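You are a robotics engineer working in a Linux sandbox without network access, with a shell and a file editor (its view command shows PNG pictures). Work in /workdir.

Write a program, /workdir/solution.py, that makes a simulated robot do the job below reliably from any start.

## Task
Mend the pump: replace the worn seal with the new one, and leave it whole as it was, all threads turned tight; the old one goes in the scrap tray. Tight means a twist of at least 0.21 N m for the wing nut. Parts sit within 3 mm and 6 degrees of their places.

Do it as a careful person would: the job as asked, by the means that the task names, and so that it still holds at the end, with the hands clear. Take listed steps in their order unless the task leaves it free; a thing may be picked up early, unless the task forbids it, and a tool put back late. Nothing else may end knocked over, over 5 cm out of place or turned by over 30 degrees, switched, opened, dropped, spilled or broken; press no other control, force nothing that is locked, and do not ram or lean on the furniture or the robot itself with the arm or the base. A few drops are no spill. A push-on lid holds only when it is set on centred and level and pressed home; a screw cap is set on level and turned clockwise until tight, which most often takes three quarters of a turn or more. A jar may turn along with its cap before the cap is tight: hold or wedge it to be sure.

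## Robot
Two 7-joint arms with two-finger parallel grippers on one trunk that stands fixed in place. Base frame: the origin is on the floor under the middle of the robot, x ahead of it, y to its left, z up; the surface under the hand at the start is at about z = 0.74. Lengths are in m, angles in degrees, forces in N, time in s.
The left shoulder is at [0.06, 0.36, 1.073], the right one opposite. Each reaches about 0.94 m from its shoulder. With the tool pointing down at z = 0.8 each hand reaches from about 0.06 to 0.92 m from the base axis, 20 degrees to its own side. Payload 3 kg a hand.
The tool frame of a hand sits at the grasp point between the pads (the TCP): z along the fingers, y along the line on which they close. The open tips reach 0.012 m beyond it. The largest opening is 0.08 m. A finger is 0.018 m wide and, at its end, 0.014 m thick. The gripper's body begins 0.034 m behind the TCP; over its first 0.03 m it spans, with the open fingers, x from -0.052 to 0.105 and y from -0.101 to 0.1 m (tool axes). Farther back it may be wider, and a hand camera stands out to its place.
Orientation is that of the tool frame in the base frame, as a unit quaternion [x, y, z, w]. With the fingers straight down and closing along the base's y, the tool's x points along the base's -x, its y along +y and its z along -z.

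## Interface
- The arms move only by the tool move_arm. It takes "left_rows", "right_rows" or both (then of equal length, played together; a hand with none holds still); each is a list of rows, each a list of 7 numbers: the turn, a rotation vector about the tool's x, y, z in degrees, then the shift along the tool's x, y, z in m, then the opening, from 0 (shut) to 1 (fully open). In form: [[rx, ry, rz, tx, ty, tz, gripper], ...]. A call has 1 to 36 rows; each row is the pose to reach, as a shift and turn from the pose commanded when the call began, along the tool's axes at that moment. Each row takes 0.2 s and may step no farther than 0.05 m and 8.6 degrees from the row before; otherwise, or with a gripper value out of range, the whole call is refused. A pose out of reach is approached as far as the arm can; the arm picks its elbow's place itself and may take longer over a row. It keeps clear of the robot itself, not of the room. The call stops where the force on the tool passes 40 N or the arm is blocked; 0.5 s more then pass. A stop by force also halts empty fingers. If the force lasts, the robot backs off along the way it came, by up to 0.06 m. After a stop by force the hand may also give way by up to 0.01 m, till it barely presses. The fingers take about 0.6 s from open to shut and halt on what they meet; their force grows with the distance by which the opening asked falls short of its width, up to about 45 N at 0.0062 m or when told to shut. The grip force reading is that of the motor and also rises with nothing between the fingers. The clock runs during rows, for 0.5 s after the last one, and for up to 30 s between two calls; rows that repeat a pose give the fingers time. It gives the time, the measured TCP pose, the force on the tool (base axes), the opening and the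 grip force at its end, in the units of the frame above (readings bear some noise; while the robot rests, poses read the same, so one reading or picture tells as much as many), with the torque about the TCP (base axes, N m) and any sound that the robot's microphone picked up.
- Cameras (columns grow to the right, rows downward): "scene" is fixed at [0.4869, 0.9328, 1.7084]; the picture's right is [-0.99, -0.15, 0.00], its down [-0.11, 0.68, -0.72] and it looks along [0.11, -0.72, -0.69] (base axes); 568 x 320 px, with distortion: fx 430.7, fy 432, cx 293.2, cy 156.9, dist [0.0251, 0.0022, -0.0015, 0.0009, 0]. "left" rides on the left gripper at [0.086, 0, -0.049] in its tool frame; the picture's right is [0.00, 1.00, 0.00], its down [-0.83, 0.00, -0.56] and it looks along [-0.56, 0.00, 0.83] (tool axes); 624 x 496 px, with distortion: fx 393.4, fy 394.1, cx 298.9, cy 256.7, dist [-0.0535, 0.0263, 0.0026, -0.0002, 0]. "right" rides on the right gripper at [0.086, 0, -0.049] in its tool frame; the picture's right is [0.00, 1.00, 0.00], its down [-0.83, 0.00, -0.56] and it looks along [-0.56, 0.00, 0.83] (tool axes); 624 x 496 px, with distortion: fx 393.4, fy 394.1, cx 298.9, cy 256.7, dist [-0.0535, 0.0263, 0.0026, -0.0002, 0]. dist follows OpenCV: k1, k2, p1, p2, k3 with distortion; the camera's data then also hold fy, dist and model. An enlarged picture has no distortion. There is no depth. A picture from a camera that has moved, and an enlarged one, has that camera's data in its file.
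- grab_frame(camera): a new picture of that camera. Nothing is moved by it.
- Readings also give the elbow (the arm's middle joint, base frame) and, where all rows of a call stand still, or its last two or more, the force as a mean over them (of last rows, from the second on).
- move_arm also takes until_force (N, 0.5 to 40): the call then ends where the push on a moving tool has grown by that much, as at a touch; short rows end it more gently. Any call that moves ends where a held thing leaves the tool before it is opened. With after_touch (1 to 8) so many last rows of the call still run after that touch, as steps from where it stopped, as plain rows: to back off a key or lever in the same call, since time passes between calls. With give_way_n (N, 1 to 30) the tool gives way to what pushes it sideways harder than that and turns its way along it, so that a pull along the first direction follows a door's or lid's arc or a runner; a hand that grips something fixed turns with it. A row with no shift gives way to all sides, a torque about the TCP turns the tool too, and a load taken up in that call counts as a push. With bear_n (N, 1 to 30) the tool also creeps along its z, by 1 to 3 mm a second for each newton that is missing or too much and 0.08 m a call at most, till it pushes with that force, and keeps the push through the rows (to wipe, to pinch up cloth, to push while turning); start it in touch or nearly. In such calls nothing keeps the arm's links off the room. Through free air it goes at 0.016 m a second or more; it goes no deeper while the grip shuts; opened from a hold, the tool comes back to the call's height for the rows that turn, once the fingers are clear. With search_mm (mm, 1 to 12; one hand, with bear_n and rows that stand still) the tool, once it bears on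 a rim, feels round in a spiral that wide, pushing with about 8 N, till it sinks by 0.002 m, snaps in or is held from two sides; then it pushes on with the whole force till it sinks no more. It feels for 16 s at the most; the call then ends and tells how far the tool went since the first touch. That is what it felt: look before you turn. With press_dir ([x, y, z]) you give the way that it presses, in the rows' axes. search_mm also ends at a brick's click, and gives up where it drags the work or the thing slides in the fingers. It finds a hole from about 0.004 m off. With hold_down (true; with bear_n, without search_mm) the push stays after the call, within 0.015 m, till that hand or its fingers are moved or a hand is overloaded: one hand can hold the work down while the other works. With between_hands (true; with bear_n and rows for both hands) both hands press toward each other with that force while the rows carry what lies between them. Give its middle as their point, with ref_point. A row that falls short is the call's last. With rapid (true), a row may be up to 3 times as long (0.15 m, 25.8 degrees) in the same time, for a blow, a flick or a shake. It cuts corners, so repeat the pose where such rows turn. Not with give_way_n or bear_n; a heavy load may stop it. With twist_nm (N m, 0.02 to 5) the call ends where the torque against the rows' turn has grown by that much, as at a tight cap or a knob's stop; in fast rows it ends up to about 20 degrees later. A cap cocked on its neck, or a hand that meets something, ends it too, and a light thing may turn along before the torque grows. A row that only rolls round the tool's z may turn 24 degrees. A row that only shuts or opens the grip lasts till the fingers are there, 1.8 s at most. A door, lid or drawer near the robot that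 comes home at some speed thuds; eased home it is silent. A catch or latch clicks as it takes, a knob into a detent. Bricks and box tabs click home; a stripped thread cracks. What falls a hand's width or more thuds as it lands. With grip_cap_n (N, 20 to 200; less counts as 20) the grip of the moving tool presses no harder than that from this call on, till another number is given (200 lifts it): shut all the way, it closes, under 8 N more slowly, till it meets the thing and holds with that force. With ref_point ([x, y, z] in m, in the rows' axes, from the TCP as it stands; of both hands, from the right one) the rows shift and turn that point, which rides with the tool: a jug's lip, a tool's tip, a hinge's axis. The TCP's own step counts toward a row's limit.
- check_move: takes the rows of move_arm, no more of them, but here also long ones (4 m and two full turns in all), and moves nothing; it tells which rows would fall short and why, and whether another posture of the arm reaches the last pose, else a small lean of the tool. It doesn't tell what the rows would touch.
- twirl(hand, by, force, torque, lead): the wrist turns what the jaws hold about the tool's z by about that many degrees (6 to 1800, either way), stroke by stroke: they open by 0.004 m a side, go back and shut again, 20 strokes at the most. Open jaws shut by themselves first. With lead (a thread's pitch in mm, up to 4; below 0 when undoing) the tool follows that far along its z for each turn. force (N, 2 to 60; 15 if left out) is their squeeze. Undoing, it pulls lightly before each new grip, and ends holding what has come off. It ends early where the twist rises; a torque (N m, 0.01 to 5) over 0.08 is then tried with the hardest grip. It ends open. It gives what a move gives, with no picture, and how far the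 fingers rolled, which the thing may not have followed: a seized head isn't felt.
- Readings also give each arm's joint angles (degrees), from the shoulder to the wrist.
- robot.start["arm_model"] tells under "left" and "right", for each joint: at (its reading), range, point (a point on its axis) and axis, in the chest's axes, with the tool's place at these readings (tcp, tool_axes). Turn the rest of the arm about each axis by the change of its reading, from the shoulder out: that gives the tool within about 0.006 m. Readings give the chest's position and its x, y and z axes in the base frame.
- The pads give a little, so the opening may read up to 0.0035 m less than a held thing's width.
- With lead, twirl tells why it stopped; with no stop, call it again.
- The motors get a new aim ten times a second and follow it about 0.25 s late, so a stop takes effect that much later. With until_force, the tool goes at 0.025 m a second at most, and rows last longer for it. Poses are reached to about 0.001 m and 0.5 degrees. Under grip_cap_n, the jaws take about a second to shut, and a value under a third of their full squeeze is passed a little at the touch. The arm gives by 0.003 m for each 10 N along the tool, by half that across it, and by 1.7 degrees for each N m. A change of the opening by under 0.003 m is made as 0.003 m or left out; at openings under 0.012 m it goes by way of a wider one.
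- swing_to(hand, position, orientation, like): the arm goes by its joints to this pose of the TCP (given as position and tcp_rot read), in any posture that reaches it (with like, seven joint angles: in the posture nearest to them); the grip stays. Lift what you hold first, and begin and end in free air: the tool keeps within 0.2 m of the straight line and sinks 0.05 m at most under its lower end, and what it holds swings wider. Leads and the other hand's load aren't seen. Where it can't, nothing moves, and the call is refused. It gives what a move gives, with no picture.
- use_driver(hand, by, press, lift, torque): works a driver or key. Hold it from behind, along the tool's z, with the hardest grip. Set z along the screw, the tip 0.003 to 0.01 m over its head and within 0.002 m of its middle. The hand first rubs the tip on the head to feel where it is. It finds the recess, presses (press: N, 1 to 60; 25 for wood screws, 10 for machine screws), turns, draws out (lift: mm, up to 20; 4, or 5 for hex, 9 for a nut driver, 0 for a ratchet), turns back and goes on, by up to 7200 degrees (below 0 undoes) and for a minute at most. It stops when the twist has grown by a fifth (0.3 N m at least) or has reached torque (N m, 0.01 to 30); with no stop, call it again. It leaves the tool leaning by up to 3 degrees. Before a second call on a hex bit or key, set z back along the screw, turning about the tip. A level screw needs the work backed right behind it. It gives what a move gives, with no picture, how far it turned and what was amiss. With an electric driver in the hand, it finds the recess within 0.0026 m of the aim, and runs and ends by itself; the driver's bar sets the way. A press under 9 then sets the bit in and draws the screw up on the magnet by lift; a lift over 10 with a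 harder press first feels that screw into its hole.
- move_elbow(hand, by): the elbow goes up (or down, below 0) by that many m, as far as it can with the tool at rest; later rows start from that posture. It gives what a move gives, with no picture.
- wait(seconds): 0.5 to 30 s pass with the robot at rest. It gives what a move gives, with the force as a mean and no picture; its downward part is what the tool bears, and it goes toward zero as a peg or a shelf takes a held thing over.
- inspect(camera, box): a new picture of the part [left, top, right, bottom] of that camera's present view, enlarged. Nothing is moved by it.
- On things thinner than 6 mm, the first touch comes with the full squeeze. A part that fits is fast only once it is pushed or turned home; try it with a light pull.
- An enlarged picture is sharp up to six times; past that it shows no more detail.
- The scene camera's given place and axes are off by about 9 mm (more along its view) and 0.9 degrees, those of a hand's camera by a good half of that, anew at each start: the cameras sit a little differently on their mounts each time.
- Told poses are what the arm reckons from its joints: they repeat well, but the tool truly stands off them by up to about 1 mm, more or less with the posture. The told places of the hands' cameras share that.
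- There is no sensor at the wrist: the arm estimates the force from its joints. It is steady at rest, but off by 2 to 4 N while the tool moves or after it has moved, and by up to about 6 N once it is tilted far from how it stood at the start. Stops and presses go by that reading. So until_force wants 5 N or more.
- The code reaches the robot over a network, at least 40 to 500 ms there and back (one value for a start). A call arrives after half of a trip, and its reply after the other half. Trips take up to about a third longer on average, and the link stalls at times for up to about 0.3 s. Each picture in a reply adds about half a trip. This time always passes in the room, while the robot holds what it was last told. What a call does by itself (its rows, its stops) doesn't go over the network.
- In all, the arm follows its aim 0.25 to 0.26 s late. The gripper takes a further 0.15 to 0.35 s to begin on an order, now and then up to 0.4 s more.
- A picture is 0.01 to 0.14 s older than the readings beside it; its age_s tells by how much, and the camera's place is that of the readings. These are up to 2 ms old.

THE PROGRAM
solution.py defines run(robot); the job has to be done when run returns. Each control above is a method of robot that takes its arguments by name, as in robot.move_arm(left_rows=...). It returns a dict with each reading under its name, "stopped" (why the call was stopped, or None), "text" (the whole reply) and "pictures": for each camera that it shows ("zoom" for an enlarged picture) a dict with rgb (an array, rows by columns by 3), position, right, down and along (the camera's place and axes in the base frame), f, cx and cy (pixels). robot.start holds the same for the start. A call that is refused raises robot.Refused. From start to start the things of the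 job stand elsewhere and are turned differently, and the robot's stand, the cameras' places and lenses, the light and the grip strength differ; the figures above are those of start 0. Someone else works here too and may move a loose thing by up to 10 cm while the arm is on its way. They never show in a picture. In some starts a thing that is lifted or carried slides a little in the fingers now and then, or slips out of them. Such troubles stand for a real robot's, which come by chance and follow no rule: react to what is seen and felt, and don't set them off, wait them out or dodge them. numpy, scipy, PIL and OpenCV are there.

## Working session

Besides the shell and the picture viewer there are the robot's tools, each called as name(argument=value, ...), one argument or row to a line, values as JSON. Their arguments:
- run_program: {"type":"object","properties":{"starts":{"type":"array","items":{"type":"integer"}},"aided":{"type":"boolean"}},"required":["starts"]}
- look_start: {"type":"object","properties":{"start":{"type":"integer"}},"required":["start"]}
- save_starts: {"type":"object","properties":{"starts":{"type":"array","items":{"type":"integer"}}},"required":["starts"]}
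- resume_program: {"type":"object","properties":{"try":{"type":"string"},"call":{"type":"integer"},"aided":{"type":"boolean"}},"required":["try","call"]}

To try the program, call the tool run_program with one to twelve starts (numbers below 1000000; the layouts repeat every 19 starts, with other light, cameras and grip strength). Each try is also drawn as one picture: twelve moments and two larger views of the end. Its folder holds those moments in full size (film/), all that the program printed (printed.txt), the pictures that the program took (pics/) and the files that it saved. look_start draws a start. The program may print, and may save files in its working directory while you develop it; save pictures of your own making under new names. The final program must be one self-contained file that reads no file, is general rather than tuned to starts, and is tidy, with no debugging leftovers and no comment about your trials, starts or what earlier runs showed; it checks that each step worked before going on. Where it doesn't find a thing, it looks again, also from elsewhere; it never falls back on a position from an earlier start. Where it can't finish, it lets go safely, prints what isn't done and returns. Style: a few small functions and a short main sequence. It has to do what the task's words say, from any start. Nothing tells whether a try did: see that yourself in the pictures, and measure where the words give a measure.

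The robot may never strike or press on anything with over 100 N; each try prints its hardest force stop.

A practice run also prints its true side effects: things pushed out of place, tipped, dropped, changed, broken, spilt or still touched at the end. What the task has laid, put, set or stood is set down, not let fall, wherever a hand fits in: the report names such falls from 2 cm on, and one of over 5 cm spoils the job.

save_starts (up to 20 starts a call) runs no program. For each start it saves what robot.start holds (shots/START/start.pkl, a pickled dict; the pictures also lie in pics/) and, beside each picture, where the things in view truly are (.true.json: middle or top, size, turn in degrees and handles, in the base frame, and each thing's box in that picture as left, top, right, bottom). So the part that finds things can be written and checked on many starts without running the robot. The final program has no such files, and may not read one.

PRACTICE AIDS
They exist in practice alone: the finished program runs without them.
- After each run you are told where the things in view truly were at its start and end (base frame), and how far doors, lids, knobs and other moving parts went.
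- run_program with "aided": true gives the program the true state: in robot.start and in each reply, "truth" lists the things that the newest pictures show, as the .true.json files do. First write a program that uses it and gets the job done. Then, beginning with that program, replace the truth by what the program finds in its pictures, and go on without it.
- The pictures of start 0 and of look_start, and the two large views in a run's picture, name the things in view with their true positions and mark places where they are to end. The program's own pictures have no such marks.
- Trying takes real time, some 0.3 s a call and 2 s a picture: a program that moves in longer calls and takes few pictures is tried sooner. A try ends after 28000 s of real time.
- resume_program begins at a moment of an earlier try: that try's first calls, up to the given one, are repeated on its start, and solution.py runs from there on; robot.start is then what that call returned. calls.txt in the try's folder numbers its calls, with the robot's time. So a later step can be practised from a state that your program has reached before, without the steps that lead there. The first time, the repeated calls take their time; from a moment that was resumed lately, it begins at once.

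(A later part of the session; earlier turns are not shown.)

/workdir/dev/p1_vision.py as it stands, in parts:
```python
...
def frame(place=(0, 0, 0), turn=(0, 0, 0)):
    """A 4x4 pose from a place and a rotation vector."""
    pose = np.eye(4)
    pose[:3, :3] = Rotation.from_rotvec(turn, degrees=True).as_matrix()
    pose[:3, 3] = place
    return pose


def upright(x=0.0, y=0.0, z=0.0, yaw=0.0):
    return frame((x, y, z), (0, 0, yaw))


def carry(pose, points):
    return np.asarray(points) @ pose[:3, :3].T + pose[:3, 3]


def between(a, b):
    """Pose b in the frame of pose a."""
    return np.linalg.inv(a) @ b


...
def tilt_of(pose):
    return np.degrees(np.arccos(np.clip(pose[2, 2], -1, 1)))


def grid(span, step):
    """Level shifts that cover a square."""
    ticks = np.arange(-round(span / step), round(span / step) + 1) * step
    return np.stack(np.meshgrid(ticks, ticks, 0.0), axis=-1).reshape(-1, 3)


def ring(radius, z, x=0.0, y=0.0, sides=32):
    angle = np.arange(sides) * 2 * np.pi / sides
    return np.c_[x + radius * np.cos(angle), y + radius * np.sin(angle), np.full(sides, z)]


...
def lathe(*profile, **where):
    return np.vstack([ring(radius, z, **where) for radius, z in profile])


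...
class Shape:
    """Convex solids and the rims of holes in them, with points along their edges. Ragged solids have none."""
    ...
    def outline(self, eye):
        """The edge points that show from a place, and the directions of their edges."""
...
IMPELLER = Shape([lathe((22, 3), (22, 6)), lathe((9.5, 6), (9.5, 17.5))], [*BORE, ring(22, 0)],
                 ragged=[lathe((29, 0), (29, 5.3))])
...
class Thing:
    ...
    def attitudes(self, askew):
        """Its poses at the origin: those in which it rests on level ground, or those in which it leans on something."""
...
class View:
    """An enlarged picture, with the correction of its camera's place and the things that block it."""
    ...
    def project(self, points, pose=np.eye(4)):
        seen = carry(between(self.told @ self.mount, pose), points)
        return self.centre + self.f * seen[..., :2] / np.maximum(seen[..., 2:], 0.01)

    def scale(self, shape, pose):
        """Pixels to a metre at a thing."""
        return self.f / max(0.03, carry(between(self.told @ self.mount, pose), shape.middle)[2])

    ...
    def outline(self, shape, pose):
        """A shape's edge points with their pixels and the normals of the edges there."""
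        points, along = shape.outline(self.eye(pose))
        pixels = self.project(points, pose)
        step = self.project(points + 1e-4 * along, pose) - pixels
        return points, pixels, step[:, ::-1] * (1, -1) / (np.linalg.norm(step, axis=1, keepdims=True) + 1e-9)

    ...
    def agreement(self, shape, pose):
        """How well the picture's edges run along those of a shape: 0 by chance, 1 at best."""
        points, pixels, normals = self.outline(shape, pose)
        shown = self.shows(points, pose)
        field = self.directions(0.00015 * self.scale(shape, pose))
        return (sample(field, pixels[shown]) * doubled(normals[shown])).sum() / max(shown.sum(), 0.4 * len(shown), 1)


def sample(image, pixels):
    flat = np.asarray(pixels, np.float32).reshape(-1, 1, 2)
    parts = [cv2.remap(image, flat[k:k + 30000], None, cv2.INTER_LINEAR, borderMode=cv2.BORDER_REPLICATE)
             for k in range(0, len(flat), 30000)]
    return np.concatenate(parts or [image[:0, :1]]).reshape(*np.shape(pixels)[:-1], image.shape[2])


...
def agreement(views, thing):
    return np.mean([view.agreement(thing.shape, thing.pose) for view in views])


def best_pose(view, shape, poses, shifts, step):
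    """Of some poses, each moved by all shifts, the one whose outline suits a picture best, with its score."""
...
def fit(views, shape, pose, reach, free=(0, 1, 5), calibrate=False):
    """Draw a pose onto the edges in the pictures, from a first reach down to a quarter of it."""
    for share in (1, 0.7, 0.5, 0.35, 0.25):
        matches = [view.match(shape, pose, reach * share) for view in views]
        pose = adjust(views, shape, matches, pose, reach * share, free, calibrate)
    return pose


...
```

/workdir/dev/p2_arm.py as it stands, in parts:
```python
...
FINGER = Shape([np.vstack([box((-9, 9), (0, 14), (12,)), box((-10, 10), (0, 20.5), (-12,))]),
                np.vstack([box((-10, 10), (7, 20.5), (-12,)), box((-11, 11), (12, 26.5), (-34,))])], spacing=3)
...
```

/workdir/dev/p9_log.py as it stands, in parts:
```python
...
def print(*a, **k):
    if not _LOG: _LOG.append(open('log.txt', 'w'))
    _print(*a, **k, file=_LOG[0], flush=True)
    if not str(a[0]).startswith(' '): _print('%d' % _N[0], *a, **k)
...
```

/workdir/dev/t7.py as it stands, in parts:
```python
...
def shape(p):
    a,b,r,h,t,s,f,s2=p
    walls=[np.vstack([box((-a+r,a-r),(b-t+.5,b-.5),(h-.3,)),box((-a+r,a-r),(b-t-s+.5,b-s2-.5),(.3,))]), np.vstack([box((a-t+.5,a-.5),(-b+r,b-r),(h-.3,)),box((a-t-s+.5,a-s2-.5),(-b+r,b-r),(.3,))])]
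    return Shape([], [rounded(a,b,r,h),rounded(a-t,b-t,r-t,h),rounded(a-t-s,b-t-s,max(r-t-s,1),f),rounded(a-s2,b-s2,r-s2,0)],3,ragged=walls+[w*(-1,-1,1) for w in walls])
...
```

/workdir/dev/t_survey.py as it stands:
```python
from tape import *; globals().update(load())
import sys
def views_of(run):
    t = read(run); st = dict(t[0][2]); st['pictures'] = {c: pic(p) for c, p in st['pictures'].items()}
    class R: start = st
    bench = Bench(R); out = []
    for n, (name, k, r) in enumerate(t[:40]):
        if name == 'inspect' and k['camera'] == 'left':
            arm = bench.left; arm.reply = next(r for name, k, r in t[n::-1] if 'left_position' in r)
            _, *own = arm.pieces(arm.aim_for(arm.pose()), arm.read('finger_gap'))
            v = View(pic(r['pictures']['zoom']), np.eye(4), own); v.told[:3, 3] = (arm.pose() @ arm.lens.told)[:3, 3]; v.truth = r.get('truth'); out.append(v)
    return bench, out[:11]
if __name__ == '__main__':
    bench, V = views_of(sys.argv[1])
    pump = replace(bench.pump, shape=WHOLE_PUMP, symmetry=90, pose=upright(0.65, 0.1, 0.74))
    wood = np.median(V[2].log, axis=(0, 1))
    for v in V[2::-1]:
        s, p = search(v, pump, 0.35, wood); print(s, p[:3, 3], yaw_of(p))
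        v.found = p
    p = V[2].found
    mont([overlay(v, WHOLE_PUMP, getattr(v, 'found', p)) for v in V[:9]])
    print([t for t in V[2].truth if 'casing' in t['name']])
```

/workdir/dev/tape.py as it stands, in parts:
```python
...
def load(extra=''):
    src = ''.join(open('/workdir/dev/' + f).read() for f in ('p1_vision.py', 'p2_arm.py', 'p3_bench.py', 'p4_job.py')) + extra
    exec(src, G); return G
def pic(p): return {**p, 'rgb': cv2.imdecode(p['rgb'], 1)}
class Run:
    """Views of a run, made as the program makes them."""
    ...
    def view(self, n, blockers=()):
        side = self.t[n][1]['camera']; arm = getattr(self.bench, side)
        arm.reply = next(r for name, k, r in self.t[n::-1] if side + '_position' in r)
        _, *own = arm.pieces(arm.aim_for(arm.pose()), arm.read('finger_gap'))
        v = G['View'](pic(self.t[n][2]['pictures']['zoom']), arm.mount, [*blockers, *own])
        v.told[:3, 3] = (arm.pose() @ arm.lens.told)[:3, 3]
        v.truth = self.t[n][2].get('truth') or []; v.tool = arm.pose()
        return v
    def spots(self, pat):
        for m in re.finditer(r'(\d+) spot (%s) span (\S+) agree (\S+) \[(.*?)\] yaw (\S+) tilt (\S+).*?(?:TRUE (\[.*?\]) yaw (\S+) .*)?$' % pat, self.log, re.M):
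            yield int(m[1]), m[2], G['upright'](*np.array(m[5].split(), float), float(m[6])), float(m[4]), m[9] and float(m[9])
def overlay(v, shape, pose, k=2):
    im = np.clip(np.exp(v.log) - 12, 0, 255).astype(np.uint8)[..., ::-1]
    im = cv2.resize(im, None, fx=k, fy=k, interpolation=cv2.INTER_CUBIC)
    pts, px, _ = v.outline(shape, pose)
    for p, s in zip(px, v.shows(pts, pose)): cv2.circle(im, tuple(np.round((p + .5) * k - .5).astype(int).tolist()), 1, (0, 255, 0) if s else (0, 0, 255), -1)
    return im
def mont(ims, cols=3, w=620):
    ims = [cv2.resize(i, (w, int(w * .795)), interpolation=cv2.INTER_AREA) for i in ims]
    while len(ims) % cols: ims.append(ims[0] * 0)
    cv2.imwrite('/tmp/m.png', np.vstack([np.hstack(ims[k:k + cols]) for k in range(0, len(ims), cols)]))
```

View /tmp/m.png

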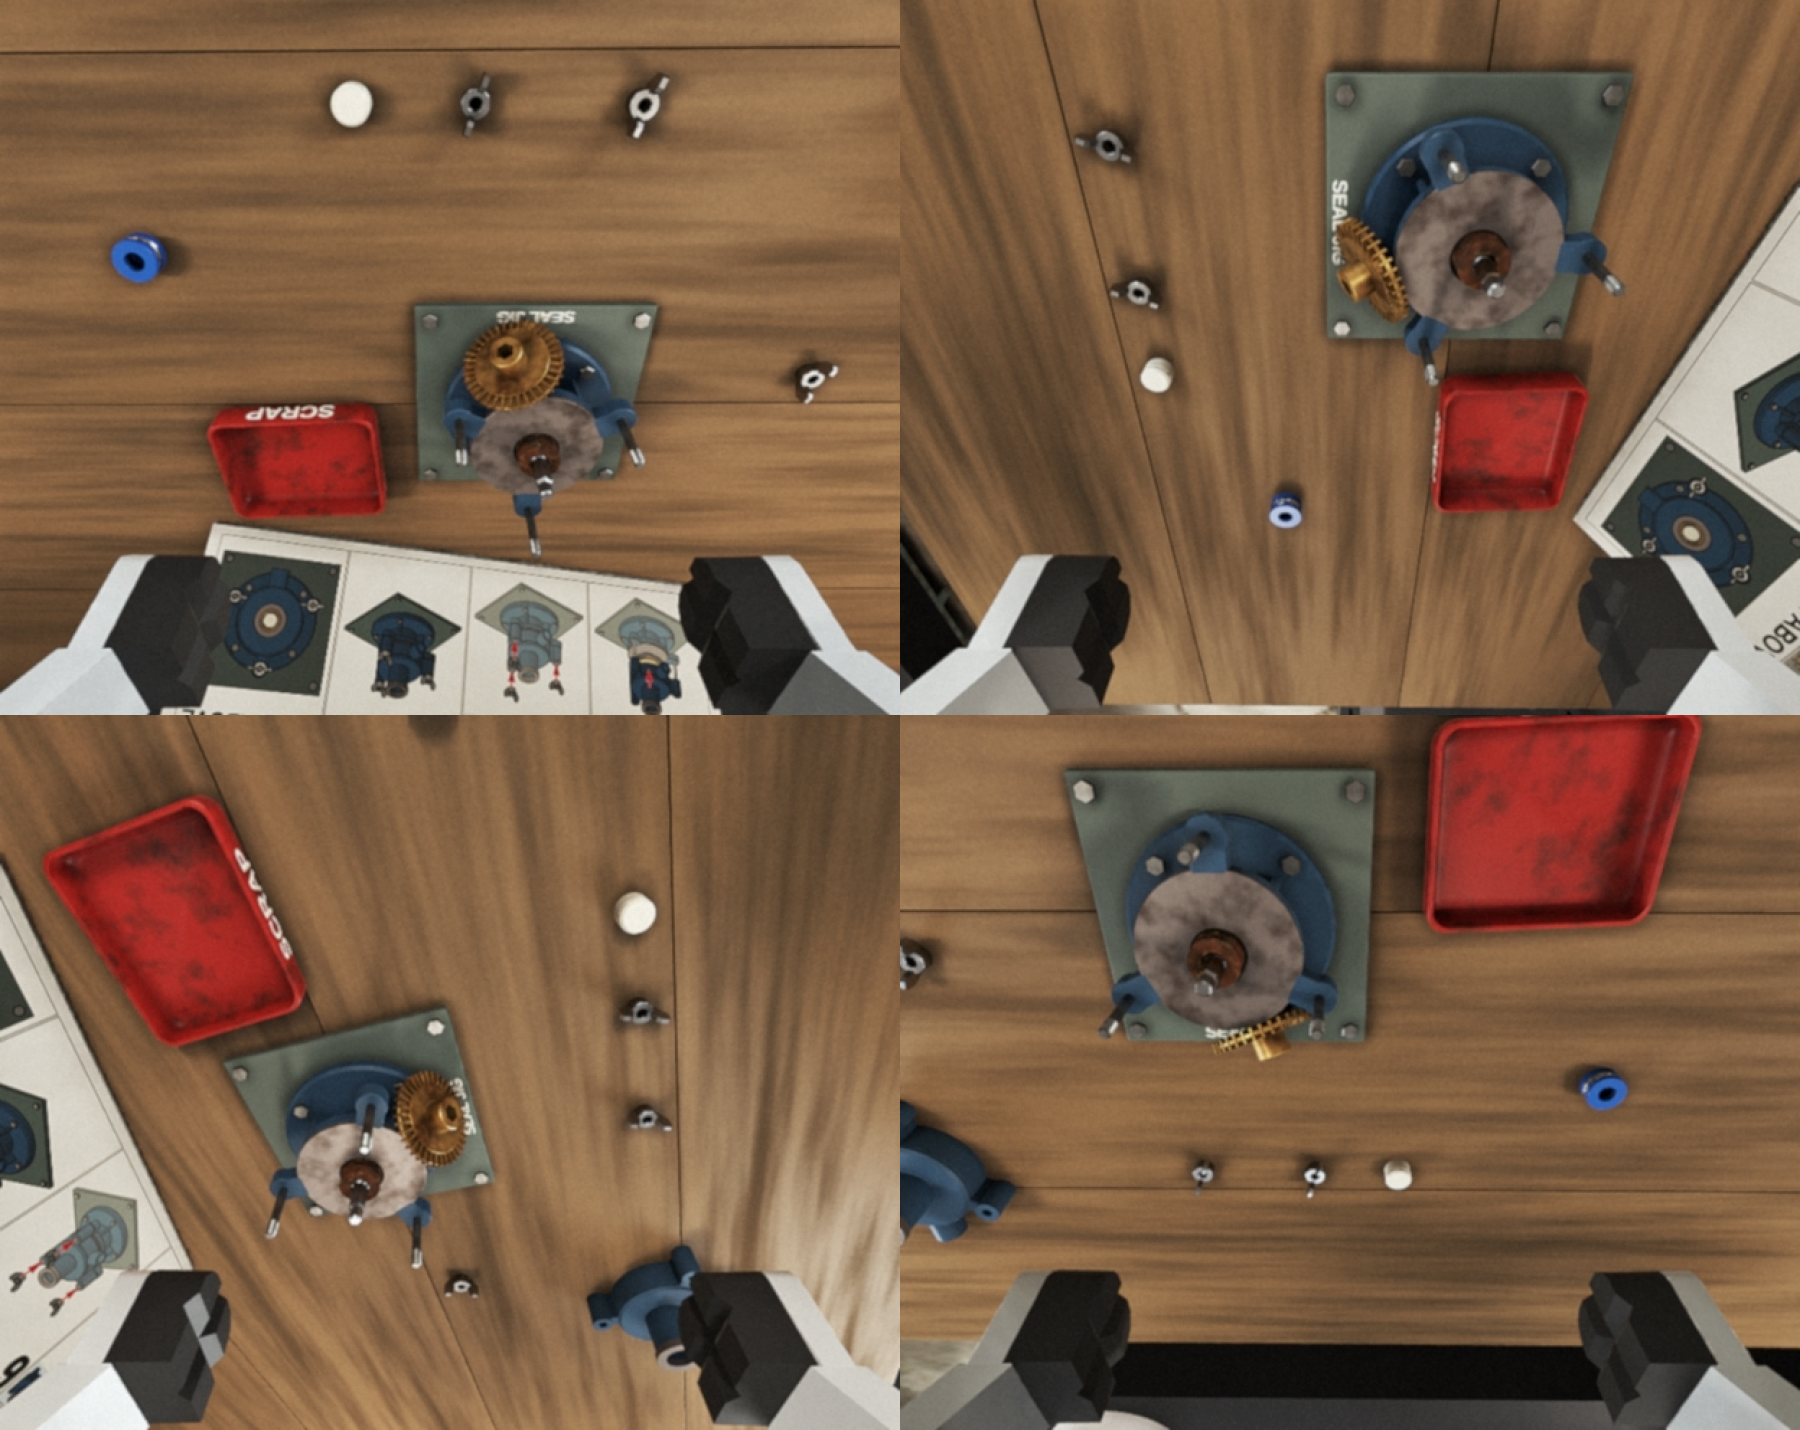

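```bash
cd /workdir/dev
cat > t_tint.py <<'EOF'
from tape import *; globals().update(load())
import glob, sys
rows=[]
for d in sorted(glob.glob('/workdir/runs/0[45][0-9]_start*'))[::1]:
    run=d.split('/')[-1]
    if run[:3] not in ('042','047','048','049','050','055'): continue
    try: R=Run(run)
    except Exception as e: continue
    wood=np.median(R.view([n for n,(name,k,r) in enumerate(R.t) if name=='inspect'][2]).log,axis=(0,1))
    out=[]
    for n,name,pose,agree,ty in R.spots('impeller'):
        if agree<.45: continue
        v=R.view(n); pts=carry(pose,ring(.017,.006,sides=8))
        c=np.median(sample(v.log,v.project(pts))-wood,axis=0)
        # wood pixels
        out.append((c[1]-c[2],c[0]-c[1],c.mean()))
    v=R.view([n for n,(name,k,r) in enumerate(R.t) if name=='inspect'][2]); L=cv2.GaussianBlur(v.log,(0,0),1.5)-wood
    gb=L[...,1]-L[...,2]
    o=np.array(out)
    if len(o): print(run,'wood',wood.round(2),'G-B min %.2f med %.2f'%(o[:,0].min(),np.median(o[:,0])),'R-G %.2f'%np.median(o[:,1]),'scene G-B q99 %.2f q999 %.2f'%(np.quantile(gb,.99),np.quantile(gb,.999)),flush=True)
EOF
python3 t_tint.py
```

```text
042_start400 wood [4.89 4.62 4.36] G-B min 0.22 med 0.22 R-G 0.09 scene G-B q99 0.04 q999 0.05
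042_start401 wood [4.98 4.74 4.47] G-B min 0.22 med 0.22 R-G 0.09 scene G-B q99 0.04 q999 0.04
042_start402 wood [5.03 4.73 4.37] G-B min 0.17 med 0.18 R-G 0.06 scene G-B q99 0.09 q999 0.18
042_start403 wood [5.09 4.76 4.45] G-B min 0.16 med 0.24 R-G 0.10 scene G-B q99 0.06 q999 0.18
042_start404 wood [4.95 4.74 4.48] G-B min 0.21 med 0.21 R-G 0.12 scene G-B q99 0.05 q999 0.06
042_start405 wood [5.   4.79 4.6 ] G-B min 0.24 med 0.26 R-G 0.10 scene G-B q99 0.08 q999 0.09
042_start406 wood [4.91 4.69 4.37] G-B min 0.18 med 0.23 R-G 0.08 scene G-B q99 0.05 q999 0.06
042_start407 wood [5.14 4.9  4.61] G-B min 0.21 med 0.22 R-G 0.11 scene G-B q99 0.06 q999 0.15
042_start408 wood [4.9  4.71 4.48] G-B min 0.20 med 0.22 R-G 0.10 scene G-B q99 0.05 q999 0.06
042_start409 wood [4.81 4.52 4.22] G-B min 0.13 med 0.19 R-G 0.09 scene G-B q99 0.05 q999 0.08
042_start410 wood [5.   4.76 4.49] G-B min 0.15 med 0.19 R-G 0.09 scene G-B q99 0.07 q999 0.19
042_start411 wood [4.92 4.68 4.43] G-B min 0.20 med 0.23 R-G 0.09 scene G-B q99 0.07 q999 0.11
047_start420 wood [4.77 4.6  4.37] G-B min 0.16 med 0.25 R-G 0.10 scene G-B q99 0.06 q999 0.09
047_start421 wood [4.98 4.72 4.37] G-B min 0.12 med 0.18 R-G 0.09 scene G-B q99 0.06 q999 0.08
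047_start422 wood [4.7  4.47 4.16] G-B min 0.15 med 0.18 R-G 0.08 scene G-B q99 0.05 q999 0.13
047_start423 wood [4.76 4.53 4.22] G-B min 0.15 med 0.19 R-G 0.09 scene G-B q99 0.04 q999 0.05
047_start424 wood [4.91 4.65 4.34] G-B min 0.19 med 0.20 R-G 0.10 scene G-B q99 0.04 q999 0.06
047_start425 wood [4.84 4.62 4.36] G-B min 0.19 med 0.20 R-G 0.09 scene G-B q99 0.08 q999 0.10
047_start426 wood [4.83 4.58 4.3 ] G-B min 0.15 med 0.18 R-G 0.07 scene G-B q99 0.06 q999 0.08
047_start427 wood [4.67 4.45 4.17] G-B min 0.13 med 0.15 R-G 0.10 scene G-B q99 0.07 q999 0.08
047_start428 wood [4.82 4.58 4.3 ] G-B min 0.19 med 0.21 R-G 0.09 scene G-B q99 0.04 q999 0.06
047_start429 wood [4.8  4.52 4.2 ] G-B min 0.09 med 0.17 R-G 0.08 scene G-B q99 0.06 q999 0.12
047_start430 wood [4.83 4.62 4.41] G-B min 0.18 med 0.20 R-G 0.10 scene G-B q99 0.07 q999 0.14
047_start431 wood [4.91 4.69 4.39] G-B min 0.21 med 0.21 R-G 0.09 scene G-B q99 0.07 q999 0.12
048_start432 wood [4.9  4.64 4.39] G-B min 0.20 med 0.23 R-G 0.10 scene G-B q99 0.06 q999 0.14
048_start433 wood [4.89 4.64 4.42] G-B min 0.23 med 0.24 R-G 0.11 scene G-B q99 0.04 q999 0.05
048_start434 wood [4.96 4.71 4.44] G-B min 0.20 med 0.21 R-G 0.10 scene G-B q99 0.05 q999 0.06
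048_start435 wood [4.88 4.58 4.28] G-B min 0.18 med 0.20 R-G 0.08 scene G-B q99 0.05 q999 0.06
048_start436 wood [4.99 4.8  4.54] G-B min 0.21 med 0.23 R-G 0.08 scene G-B q99 0.05 q999 0.06
048_start437 wood [4.72 4.47 4.16] G-B min 0.16 med 0.17 R-G 0.08 scene G-B q99 0.04 q999 0.08
048_start438 wood [4.95 4.67 4.38] G-B min 0.18 med 0.19 R-G 0.09 scene G-B q99 0.05 q999 0.06
048_start439 wood [5.01 4.81 4.54] G-B min 0.24 med 0.25 R-G 0.11 scene G-B q99 0.05 q999 0.06
048_start440 wood [4.82 4.62 4.38] G-B min 0.13 med 0.22 R-G 0.08 scene G-B q99 0.04 q999 0.06
049_start412 wood [4.89 4.62 4.36] G-B min 0.19 med 0.22 R-G 0.10 scene G-B q99 0.04 q999 0.06
049_start436 wood [4.99 4.8  4.54] G-B min 0.25 med 0.25 R-G 0.08 scene G-B q99 0.05 q999 0.06
049_start437 wood [4.72 4.47 4.16] G-B min 0.19 med 0.19 R-G 0.05 scene G-B q99 0.04 q999 0.09
049_start439 wood [5.01 4.81 4.54] G-B min 0.14 med 0.26 R-G 0.13 scene G-B q99 0.05 q999 0.06
049_start442 wood [4.89 4.62 4.3 ] G-B min 0.16 med 0.20 R-G 0.11 scene G-B q99 0.04 q999 0.05
049_start443 wood [4.98 4.73 4.45] G-B min 0.22 med 0.24 R-G 0.10 scene G-B q99 0.04 q999 0.05
049_start444 wood [5.   4.73 4.43] G-B min 0.20 med 0.20 R-G 0.09 scene G-B q99 0.03 q999 0.05
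050_start436 wood [4.99 4.8  4.54] G-B min 0.22 med 0.25 R-G 0.08 scene G-B q99 0.05 q999 0.06
050_start437 wood [4.72 4.47 4.16] G-B min 0.18 med 0.18 R-G 0.06 scene G-B q99 0.04 q999 0.09
050_start441 wood [4.78 4.5  4.25] G-B min 0.19 med 0.20 R-G 0.07 scene G-B q99 0.05 q999 0.07
050_start445 wood [4.91 4.71 4.45] G-B min 0.18 med 0.20 R-G 0.10 scene G-B q99 0.05 q999 0.10
050_start447 wood [5.05 4.79 4.52] G-B min 0.18 med 0.19 R-G 0.07 scene G-B q99 0.04 q999 0.06
050_start448 wood [5.15 4.95 4.68] G-B min 0.19 med 0.21 R-G 0.12 scene G-B q99 0.05 q999 0.06
050_start449 wood [4.98 4.74 4.43] G-B min 0.20 med 0.23 R-G 0.11 scene G-B q99 0.04 q999 0.06
055_start450 wood [5.15 4.88 4.56] G-B min 0.23 med 0.25 R-G 0.11 scene G-B q99 0.05 q999 0.06
055_start451 wood [5.1  4.87 4.62] G-B min 0.22 med 0.23 R-G 0.12 scene G-B q99 0.06 q999 0.07
055_start452 wood [4.86 4.63 4.3 ] G-B min 0.20 med 0.22 R-G 0.11 scene G-B q99 0.04 q999 0.12
055_start453 wood [4.84 4.67 4.45] G-B min 0.18 med 0.21 R-G 0.09 scene G-B q99 0.06 q999 0.07
055_start455 wood [4.64 4.36 4.06] G-B min 0.19 med 0.20 R-G 0.09 scene G-B q99 0.04 q999 0.05
055_start456 wood [5.01 4.74 4.41] G-B min 0.19 med 0.19 R-G 0.09 scene G-B q99 0.04 q999 0.06
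055_start457 wood [4.95 4.65 4.34] G-B min 0.19 med 0.20 R-G 0.11 scene G-B q99 0.03 q999 0.04
055_start458 wood [4.93 4.73 4.49] G-B min 0.23 med 0.23 R-G 0.10 scene G-B q99 0.07 q999 0.12
055_start459 wood [4.64 4.38 4.06] G-B min 0.18 med 0.20 R-G 0.09 scene G-B q99 0.05 q999 0.11
055_start460 wood [4.84 4.62 4.38] G-B min 0.19 med 0.19 R-G 0.09 scene G-B q99 0.05 q999 0.08
055_start461 wood [4.98 4.75 4.5 ] G-B min 0.17 med 0.21 R-G 0.11 scene G-B q99 0.07 q999 0.08
```

```bash
cd /workdir/dev; cat > v_tmp.py <<'EOF'
from tape import *; globals().update(load())
R = Run('055_start456'); b=R.bench; imp=b.things['impeller']
mid=np.array([.621,.142,.775]); 
def posed(yaw,tilt):
    p=upright(yaw=yaw)@frame(turn=(tilt,0,0)); p[:3,3]=mid-p[:3,:3]@imp.shape.middle; return p
vs=[R.view(n,[b.pump]) for n in (157,190,227)]
best=max(((np.mean([v.agreement(IMPELLER,posed(y,66)) for v in vs]),y) for y in range(-180,180,3))); print(best)
true=fit(vs,IMPELLER,posed(best[1],66),.002,range(6)); print(true[:3,3],tilt_of(true),[v.agreement(IMPELLER,true) for v in vs], replace(imp,pose=true).bottom, replace(imp,pose=true).middle)
import pickle; pickle.dump(true,open('/tmp/true456.pkl','wb'))
imp.pose=upright(.6112,.1026,.8374,.2)
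ims=[]
for lo,hi in ((579,625),(643,689),(708,752)):
  for n in range(lo,hi):
    if R.t[n][0]!='inspect': continue
    v=R.view(n,[b.pump]); px=v.project(mid); size=np.array(v.log.shape[1::-1])
    if np.all(np.abs(px-size/2)<size*.17):
        step=imp.shape.radius/14
        res=[]
        for pose in imp.attitudes(True):
            for z in (.74,.7455,.754):
                s,p=best_pose(v,IMPELLER,[frame((*mid[:2],z))@pose],grid(.012,step),step); res.append((s,tilt_of(between(true,p)),z,len(v.outline(IMPELLER,p)[0]),p))
        res.sort(key=lambda r:-r[0])
        print(n,'true agree %.2f'%v.agreement(IMPELLER,true),'n',len(v.outline(IMPELLER,true)[0]),'top',[('%.2f'%r[0],int(r[1]),r[2],r[3]) for r in res[:5]],'nearest',[('%.2f'%r[0],int(r[1]),r[2]) for r in res if r[1]<15][:3],flush=True)
        p=res[0][4]; p=fit([v],IMPELLER,fit([v],IMPELLER,p,1.5*step),step,(0,1,3,4,5)); print('   fit best',v.agreement(IMPELLER,p),tilt_of(between(true,p)))
        ims.append(overlay(v,IMPELLER,p,1))
        p=[r for r in res if r[1]<15][0][4]; p=fit([v],IMPELLER,fit([v],IMPELLER,p,1.5*step),step,(0,1,3,4,5)); print('   fit nearest',v.agreement(IMPELLER,p),tilt_of(between(true,p)))
        ims.append(overlay(v,IMPELLER,true,1))
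mont(ims[:8],4,460)
EOF
python3 v_tmp.py
```

```text
(np.float64(0.4110882950617274), -63)
[0.62820494 0.14509002 0.7715154 ] 62.75070326909524 [np.float64(0.4576505787621031), np.float64(0.4351807898797146), np.float64(0.4364863984437978)] 0.7457766833905393 [0.62117677 0.14175582 0.7755217 ]
582 true agree 0.18 n 278 top [('0.47', 18, 0.74, 276), ('0.47', 18, 0.74, 276), ('0.46', 19, 0.7455, 276), ('0.46', 19, 0.7455, 276), ('0.44', 164, 0.7455, 158)] nearest [('0.30', 13, 0.7455), ('0.30', 13, 0.7455), ('0.28', 13, 0.754)]
   fit best 0.29186300846403285 15.086454471511988
   fit nearest 0.4374627748739476 5.486088351008528
584 true agree 0.21 n 278 top [('0.47', 18, 0.74, 276), ('0.47', 18, 0.74, 276), ('0.45', 19, 0.7455, 276), ('0.45', 19, 0.7455, 276), ('0.45', 18, 0.7455, 276)] nearest [('0.30', 13, 0.7455), ('0.30', 13, 0.7455), ('0.30', 13, 0.754)]
   fit best 0.28774959236957665 15.23606535688216
   fit nearest 0.4227641571630799 6.116560640762102
646 true agree 0.29 n 261 top [('0.46', 156, 0.74, 174), ('0.46', 156, 0.74, 174), ('0.43', 156, 0.7455, 173), ('0.43', 156, 0.7455, 173), ('0.42', 156, 0.754, 173)] nearest [('0.31', 13, 0.754), ('0.31', 13, 0.754), ('0.31', 13, 0.7455)]
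   fit best 0.2726928482271821 156.18720566472714
   fit nearest 0.3145927499510832 14.109865732447062
650 true agree 0.30 n 261 top [('0.46', 156, 0.74, 174), ('0.46', 156, 0.74, 174), ('0.44', 156, 0.7455, 173), ('0.44', 156, 0.7455, 173), ('0.42', 156, 0.754, 173)] nearest [('0.31', 13, 0.7455), ('0.31', 13, 0.7455), ('0.30', 13, 0.74)]
   fit best 0.26597106259979086 156.24604515190416
   fit nearest 0.32940152593831046 15.240103029109903
709 true agree 0.27 n 280 top [('0.45', 105, 0.7455, 158), ('0.45', 105, 0.754, 158), ('0.44', 48, 0.754, 210), ('0.44', 105, 0.7455, 158), ('0.44', 105, 0.754, 158)] nearest [('0.32', 13, 0.74), ('0.32', 13, 0.74), ('0.31', 13, 0.754)]
   fit best 0.22741785253608982 100.60596144555886
   fit nearest 0.3354513963897603 12.21286126492164
711 true agree 0.27 n 280 top [('0.45', 153, 0.754, 158), ('0.45', 153, 0.754, 158), ('0.44', 105, 0.754, 158), ('0.44', 48, 0.754, 210), ('0.44', 105, 0.754, 158)] nearest [('0.32', 13, 0.74), ('0.32', 13, 0.74), ('0.31', 13, 0.754)]
   fit best 0.2331899927916958 153.80581468032614
   fit nearest 0.36949634618093974 9.542864354452872
712 true agree 0.26 n 280 top [('0.46', 153, 0.754, 158), ('0.45', 153, 0.754, 158), ('0.45', 105, 0.754, 158), ('0.44', 105, 0.7455, 158), ('0.43', 48, 0.754, 210)] nearest [('0.33', 13, 0.74), ('0.33', 13, 0.74), ('0.31', 13, 0.754)]
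   fit best 0.22506179224632367 154.12859776968318
   fit nearest 0.350147208524331 8.377642090608475
```

```bash
cd /workdir/dev; cat > v_tmp.py <<'EOF'
from tape import *; globals().update(load())
import pickle
R = Run('055_start456'); b=R.bench; imp=b.things['impeller']; true=pickle.load(open('/tmp/true456.pkl','rb'))
ims=[]
def crop(v,shape,pose):
    k=3; im=overlay(v,shape,pose,k); c=v.project(carry(pose,shape.middle))*k; r=int(v.scale(shape,pose)*.036*k)
    M=np.array([[1,0,r*1.258-c[0]],[0,1,r-c[1]]],float); return cv2.warpAffine(im,M,(int(2*r*1.258),2*r))
for n in (582,646,709):
    v=R.view(n,[b.pump]); p=fit([v],IMPELLER,true,.002,(0,1)); print(v.agreement(IMPELLER,p)); ims.append(crop(v,IMPELLER,p))
for n,name,pose,agree,ty in R.spots('impeller'):
    ims.append(crop(R.view(n),IMPELLER,pose))
mont(ims[:4],2,900)
EOF
python3 v_tmp.py
```

```text
0.34010211907950055
0.3518349093586094
0.3365262785793055
```

View /tmp/m.png

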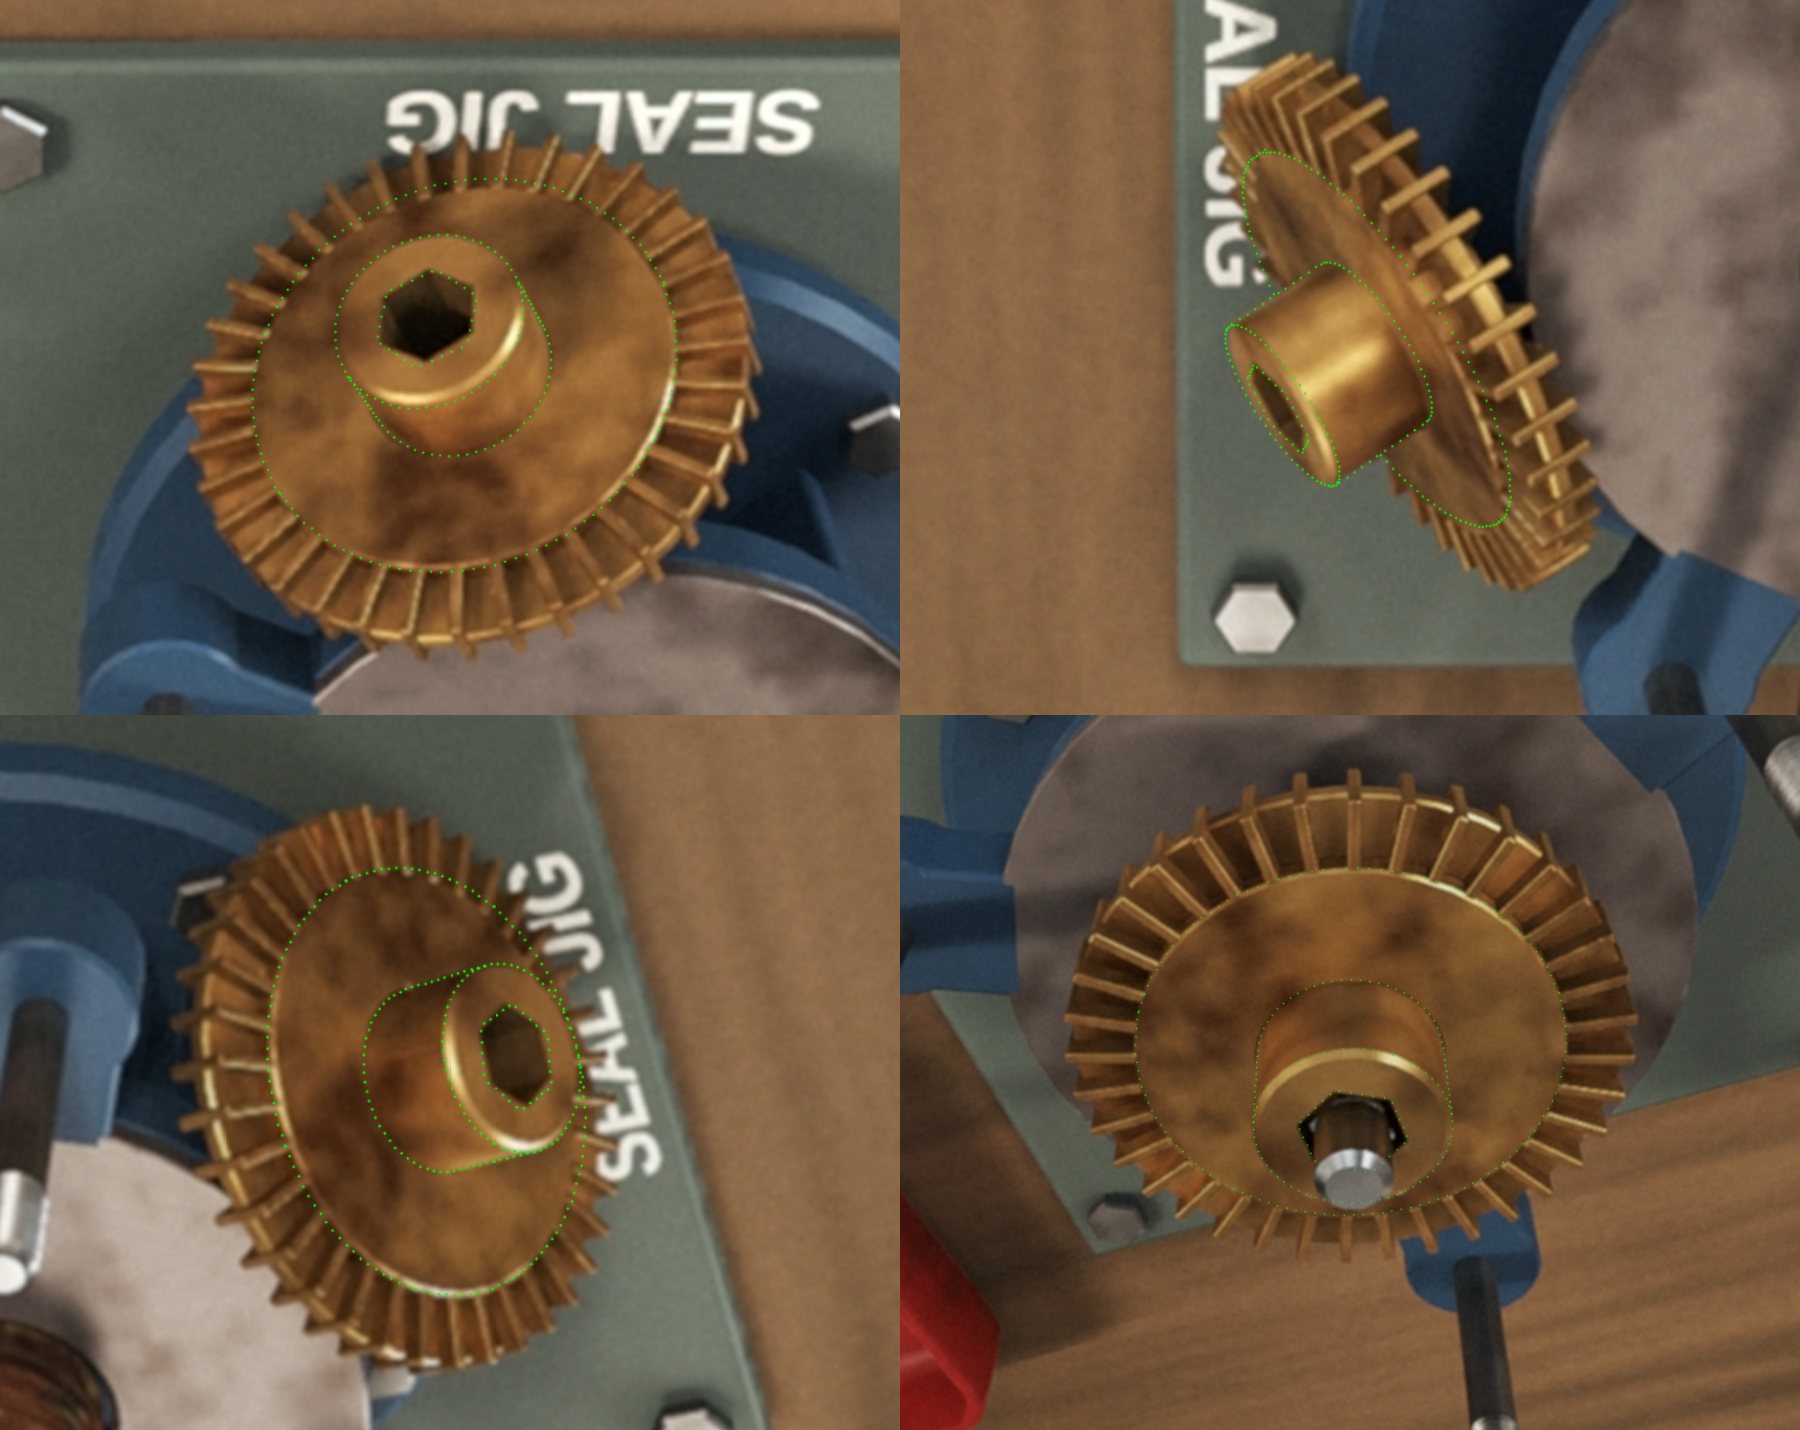

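```bash
cd /workdir/dev; cat > t_cache.py <<'EOF'
# cache impeller views (spots and holds) with truth
from tape import *; globals().update(load())
import glob, pickle
out=[]
for d in sorted(glob.glob('/workdir/runs/0[45][0-9]_start*')):
    run=d.split('/')[-1]
    if run[:3] not in ('042','047','055'): continue
    try: R=Run(run)
    except Exception as e: continue
    for n,name,pose,agree,ty in R.spots('impeller'):
        if agree<.42 or ty is None: continue
        out.append(('spot',run,n,pose,agree,ty))
    for m in re.finditer(r'(\d+) held impeller agree (\S+) \[(.*?)\] yaw (\S+) tilt (\S+) TRUE \[.*?\] yaw (\S+)',R.log):
        out.append(('held',run,int(m[1]),(np.array(m[3].split(),float),float(m[4]),float(m[5])),float(m[2]),float(m[6])))
    for k,o in enumerate(out):
        if o[1]==run:
            v=R.view(o[2]); out[k]=(*o,dict(rgb=R.t[o[2]][2]['pictures']['zoom'],mount=v.mount,told=v.told,tool=v.tool,fingers=[b.pose for b in v.blockers[-2:]]))
pickle.dump(out,open('/tmp/imp.pkl','wb')); print(len(out))
EOF
python3 t_cache.py; cat > v_tmp.py <<'EOF'
from tape import *; globals().update(load())
import pickle
D=pickle.load(open('/tmp/imp.pkl','rb'))
def mk(d):
    v=View(pic(d['rgb']),d['mount'],[Thing('finger',FINGER,pose=p) for p in d['fingers']]); v.told=d['told']; return v
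S=[(mk(o[6]),upright(*o[3][:3,3],o[5]+90)) for o in D if o[0]=='spot' and o[3][2,3]>.8][:14]
def vanes(phase,t,top,r0=23,r1=29,bot=0):
    return Shape([],[carry(upright(yaw=a+phase),[(r0,y,top),(r1,y,top),(r1,y,bot),(r0,y,bot)]) for a in range(0,360,10) for y in ((-t,t) if t else (0,))],1.5,[lathe((r1,bot),(r1,top)),lathe((9.5,0),(9.5,17.5))])
def score(*a,**k):
    sh=vanes(*a,**k); return np.mean([v.agreement(sh,p) for v,p in S])
print([(ph,round(score(ph,.45,5.3),2)) for ph in (-4,-2,-1,-.5,0,.5,1,2,4)])
print([(t,round(score(0,t,5.3),2)) for t in (0,.2,.3,.4,.5,.6,.7)])
print([(z,round(score(0,.45,z),2)) for z in (4.5,5,5.3,5.6,6,6.3)])
print([(r,round(score(0,.45,5.6,r1=r),2)) for r in (28,28.5,29,29.5)])
print([(r,round(score(0,.45,5.6,r0=r),2)) for r in (22,23,24)])
EOF
python3 v_tmp.py
```

```text
175
[(-4, np.float64(0.1)), (-2, np.float64(0.38)), (-1, np.float64(0.51)), (-0.5, np.float64(0.54)), (0, np.float64(0.56)), (0.5, np.float64(0.54)), (1, np.float64(0.52)), (2, np.float64(0.39)), (4, np.float64(0.11))]
[(0, np.float64(0.68)), (0.2, np.float64(0.67)), (0.3, np.float64(0.64)), (0.4, np.float64(0.59)), (0.5, np.float64(0.53)), (0.6, np.float64(0.47)), (0.7, np.float64(0.42))]
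[(4.5, np.float64(0.5)), (5, np.float64(0.53)), (5.3, np.float64(0.56)), (5.6, np.float64(0.61)), (6, np.float64(0.7)), (6.3, np.float64(0.69))]
[(28, np.float64(0.39)), (28.5, np.float64(0.51)), (29, np.float64(0.61)), (29.5, np.float64(0.47))]
[(22, np.float64(0.59)), (23, np.float64(0.61)), (24, np.float64(0.61))]
```

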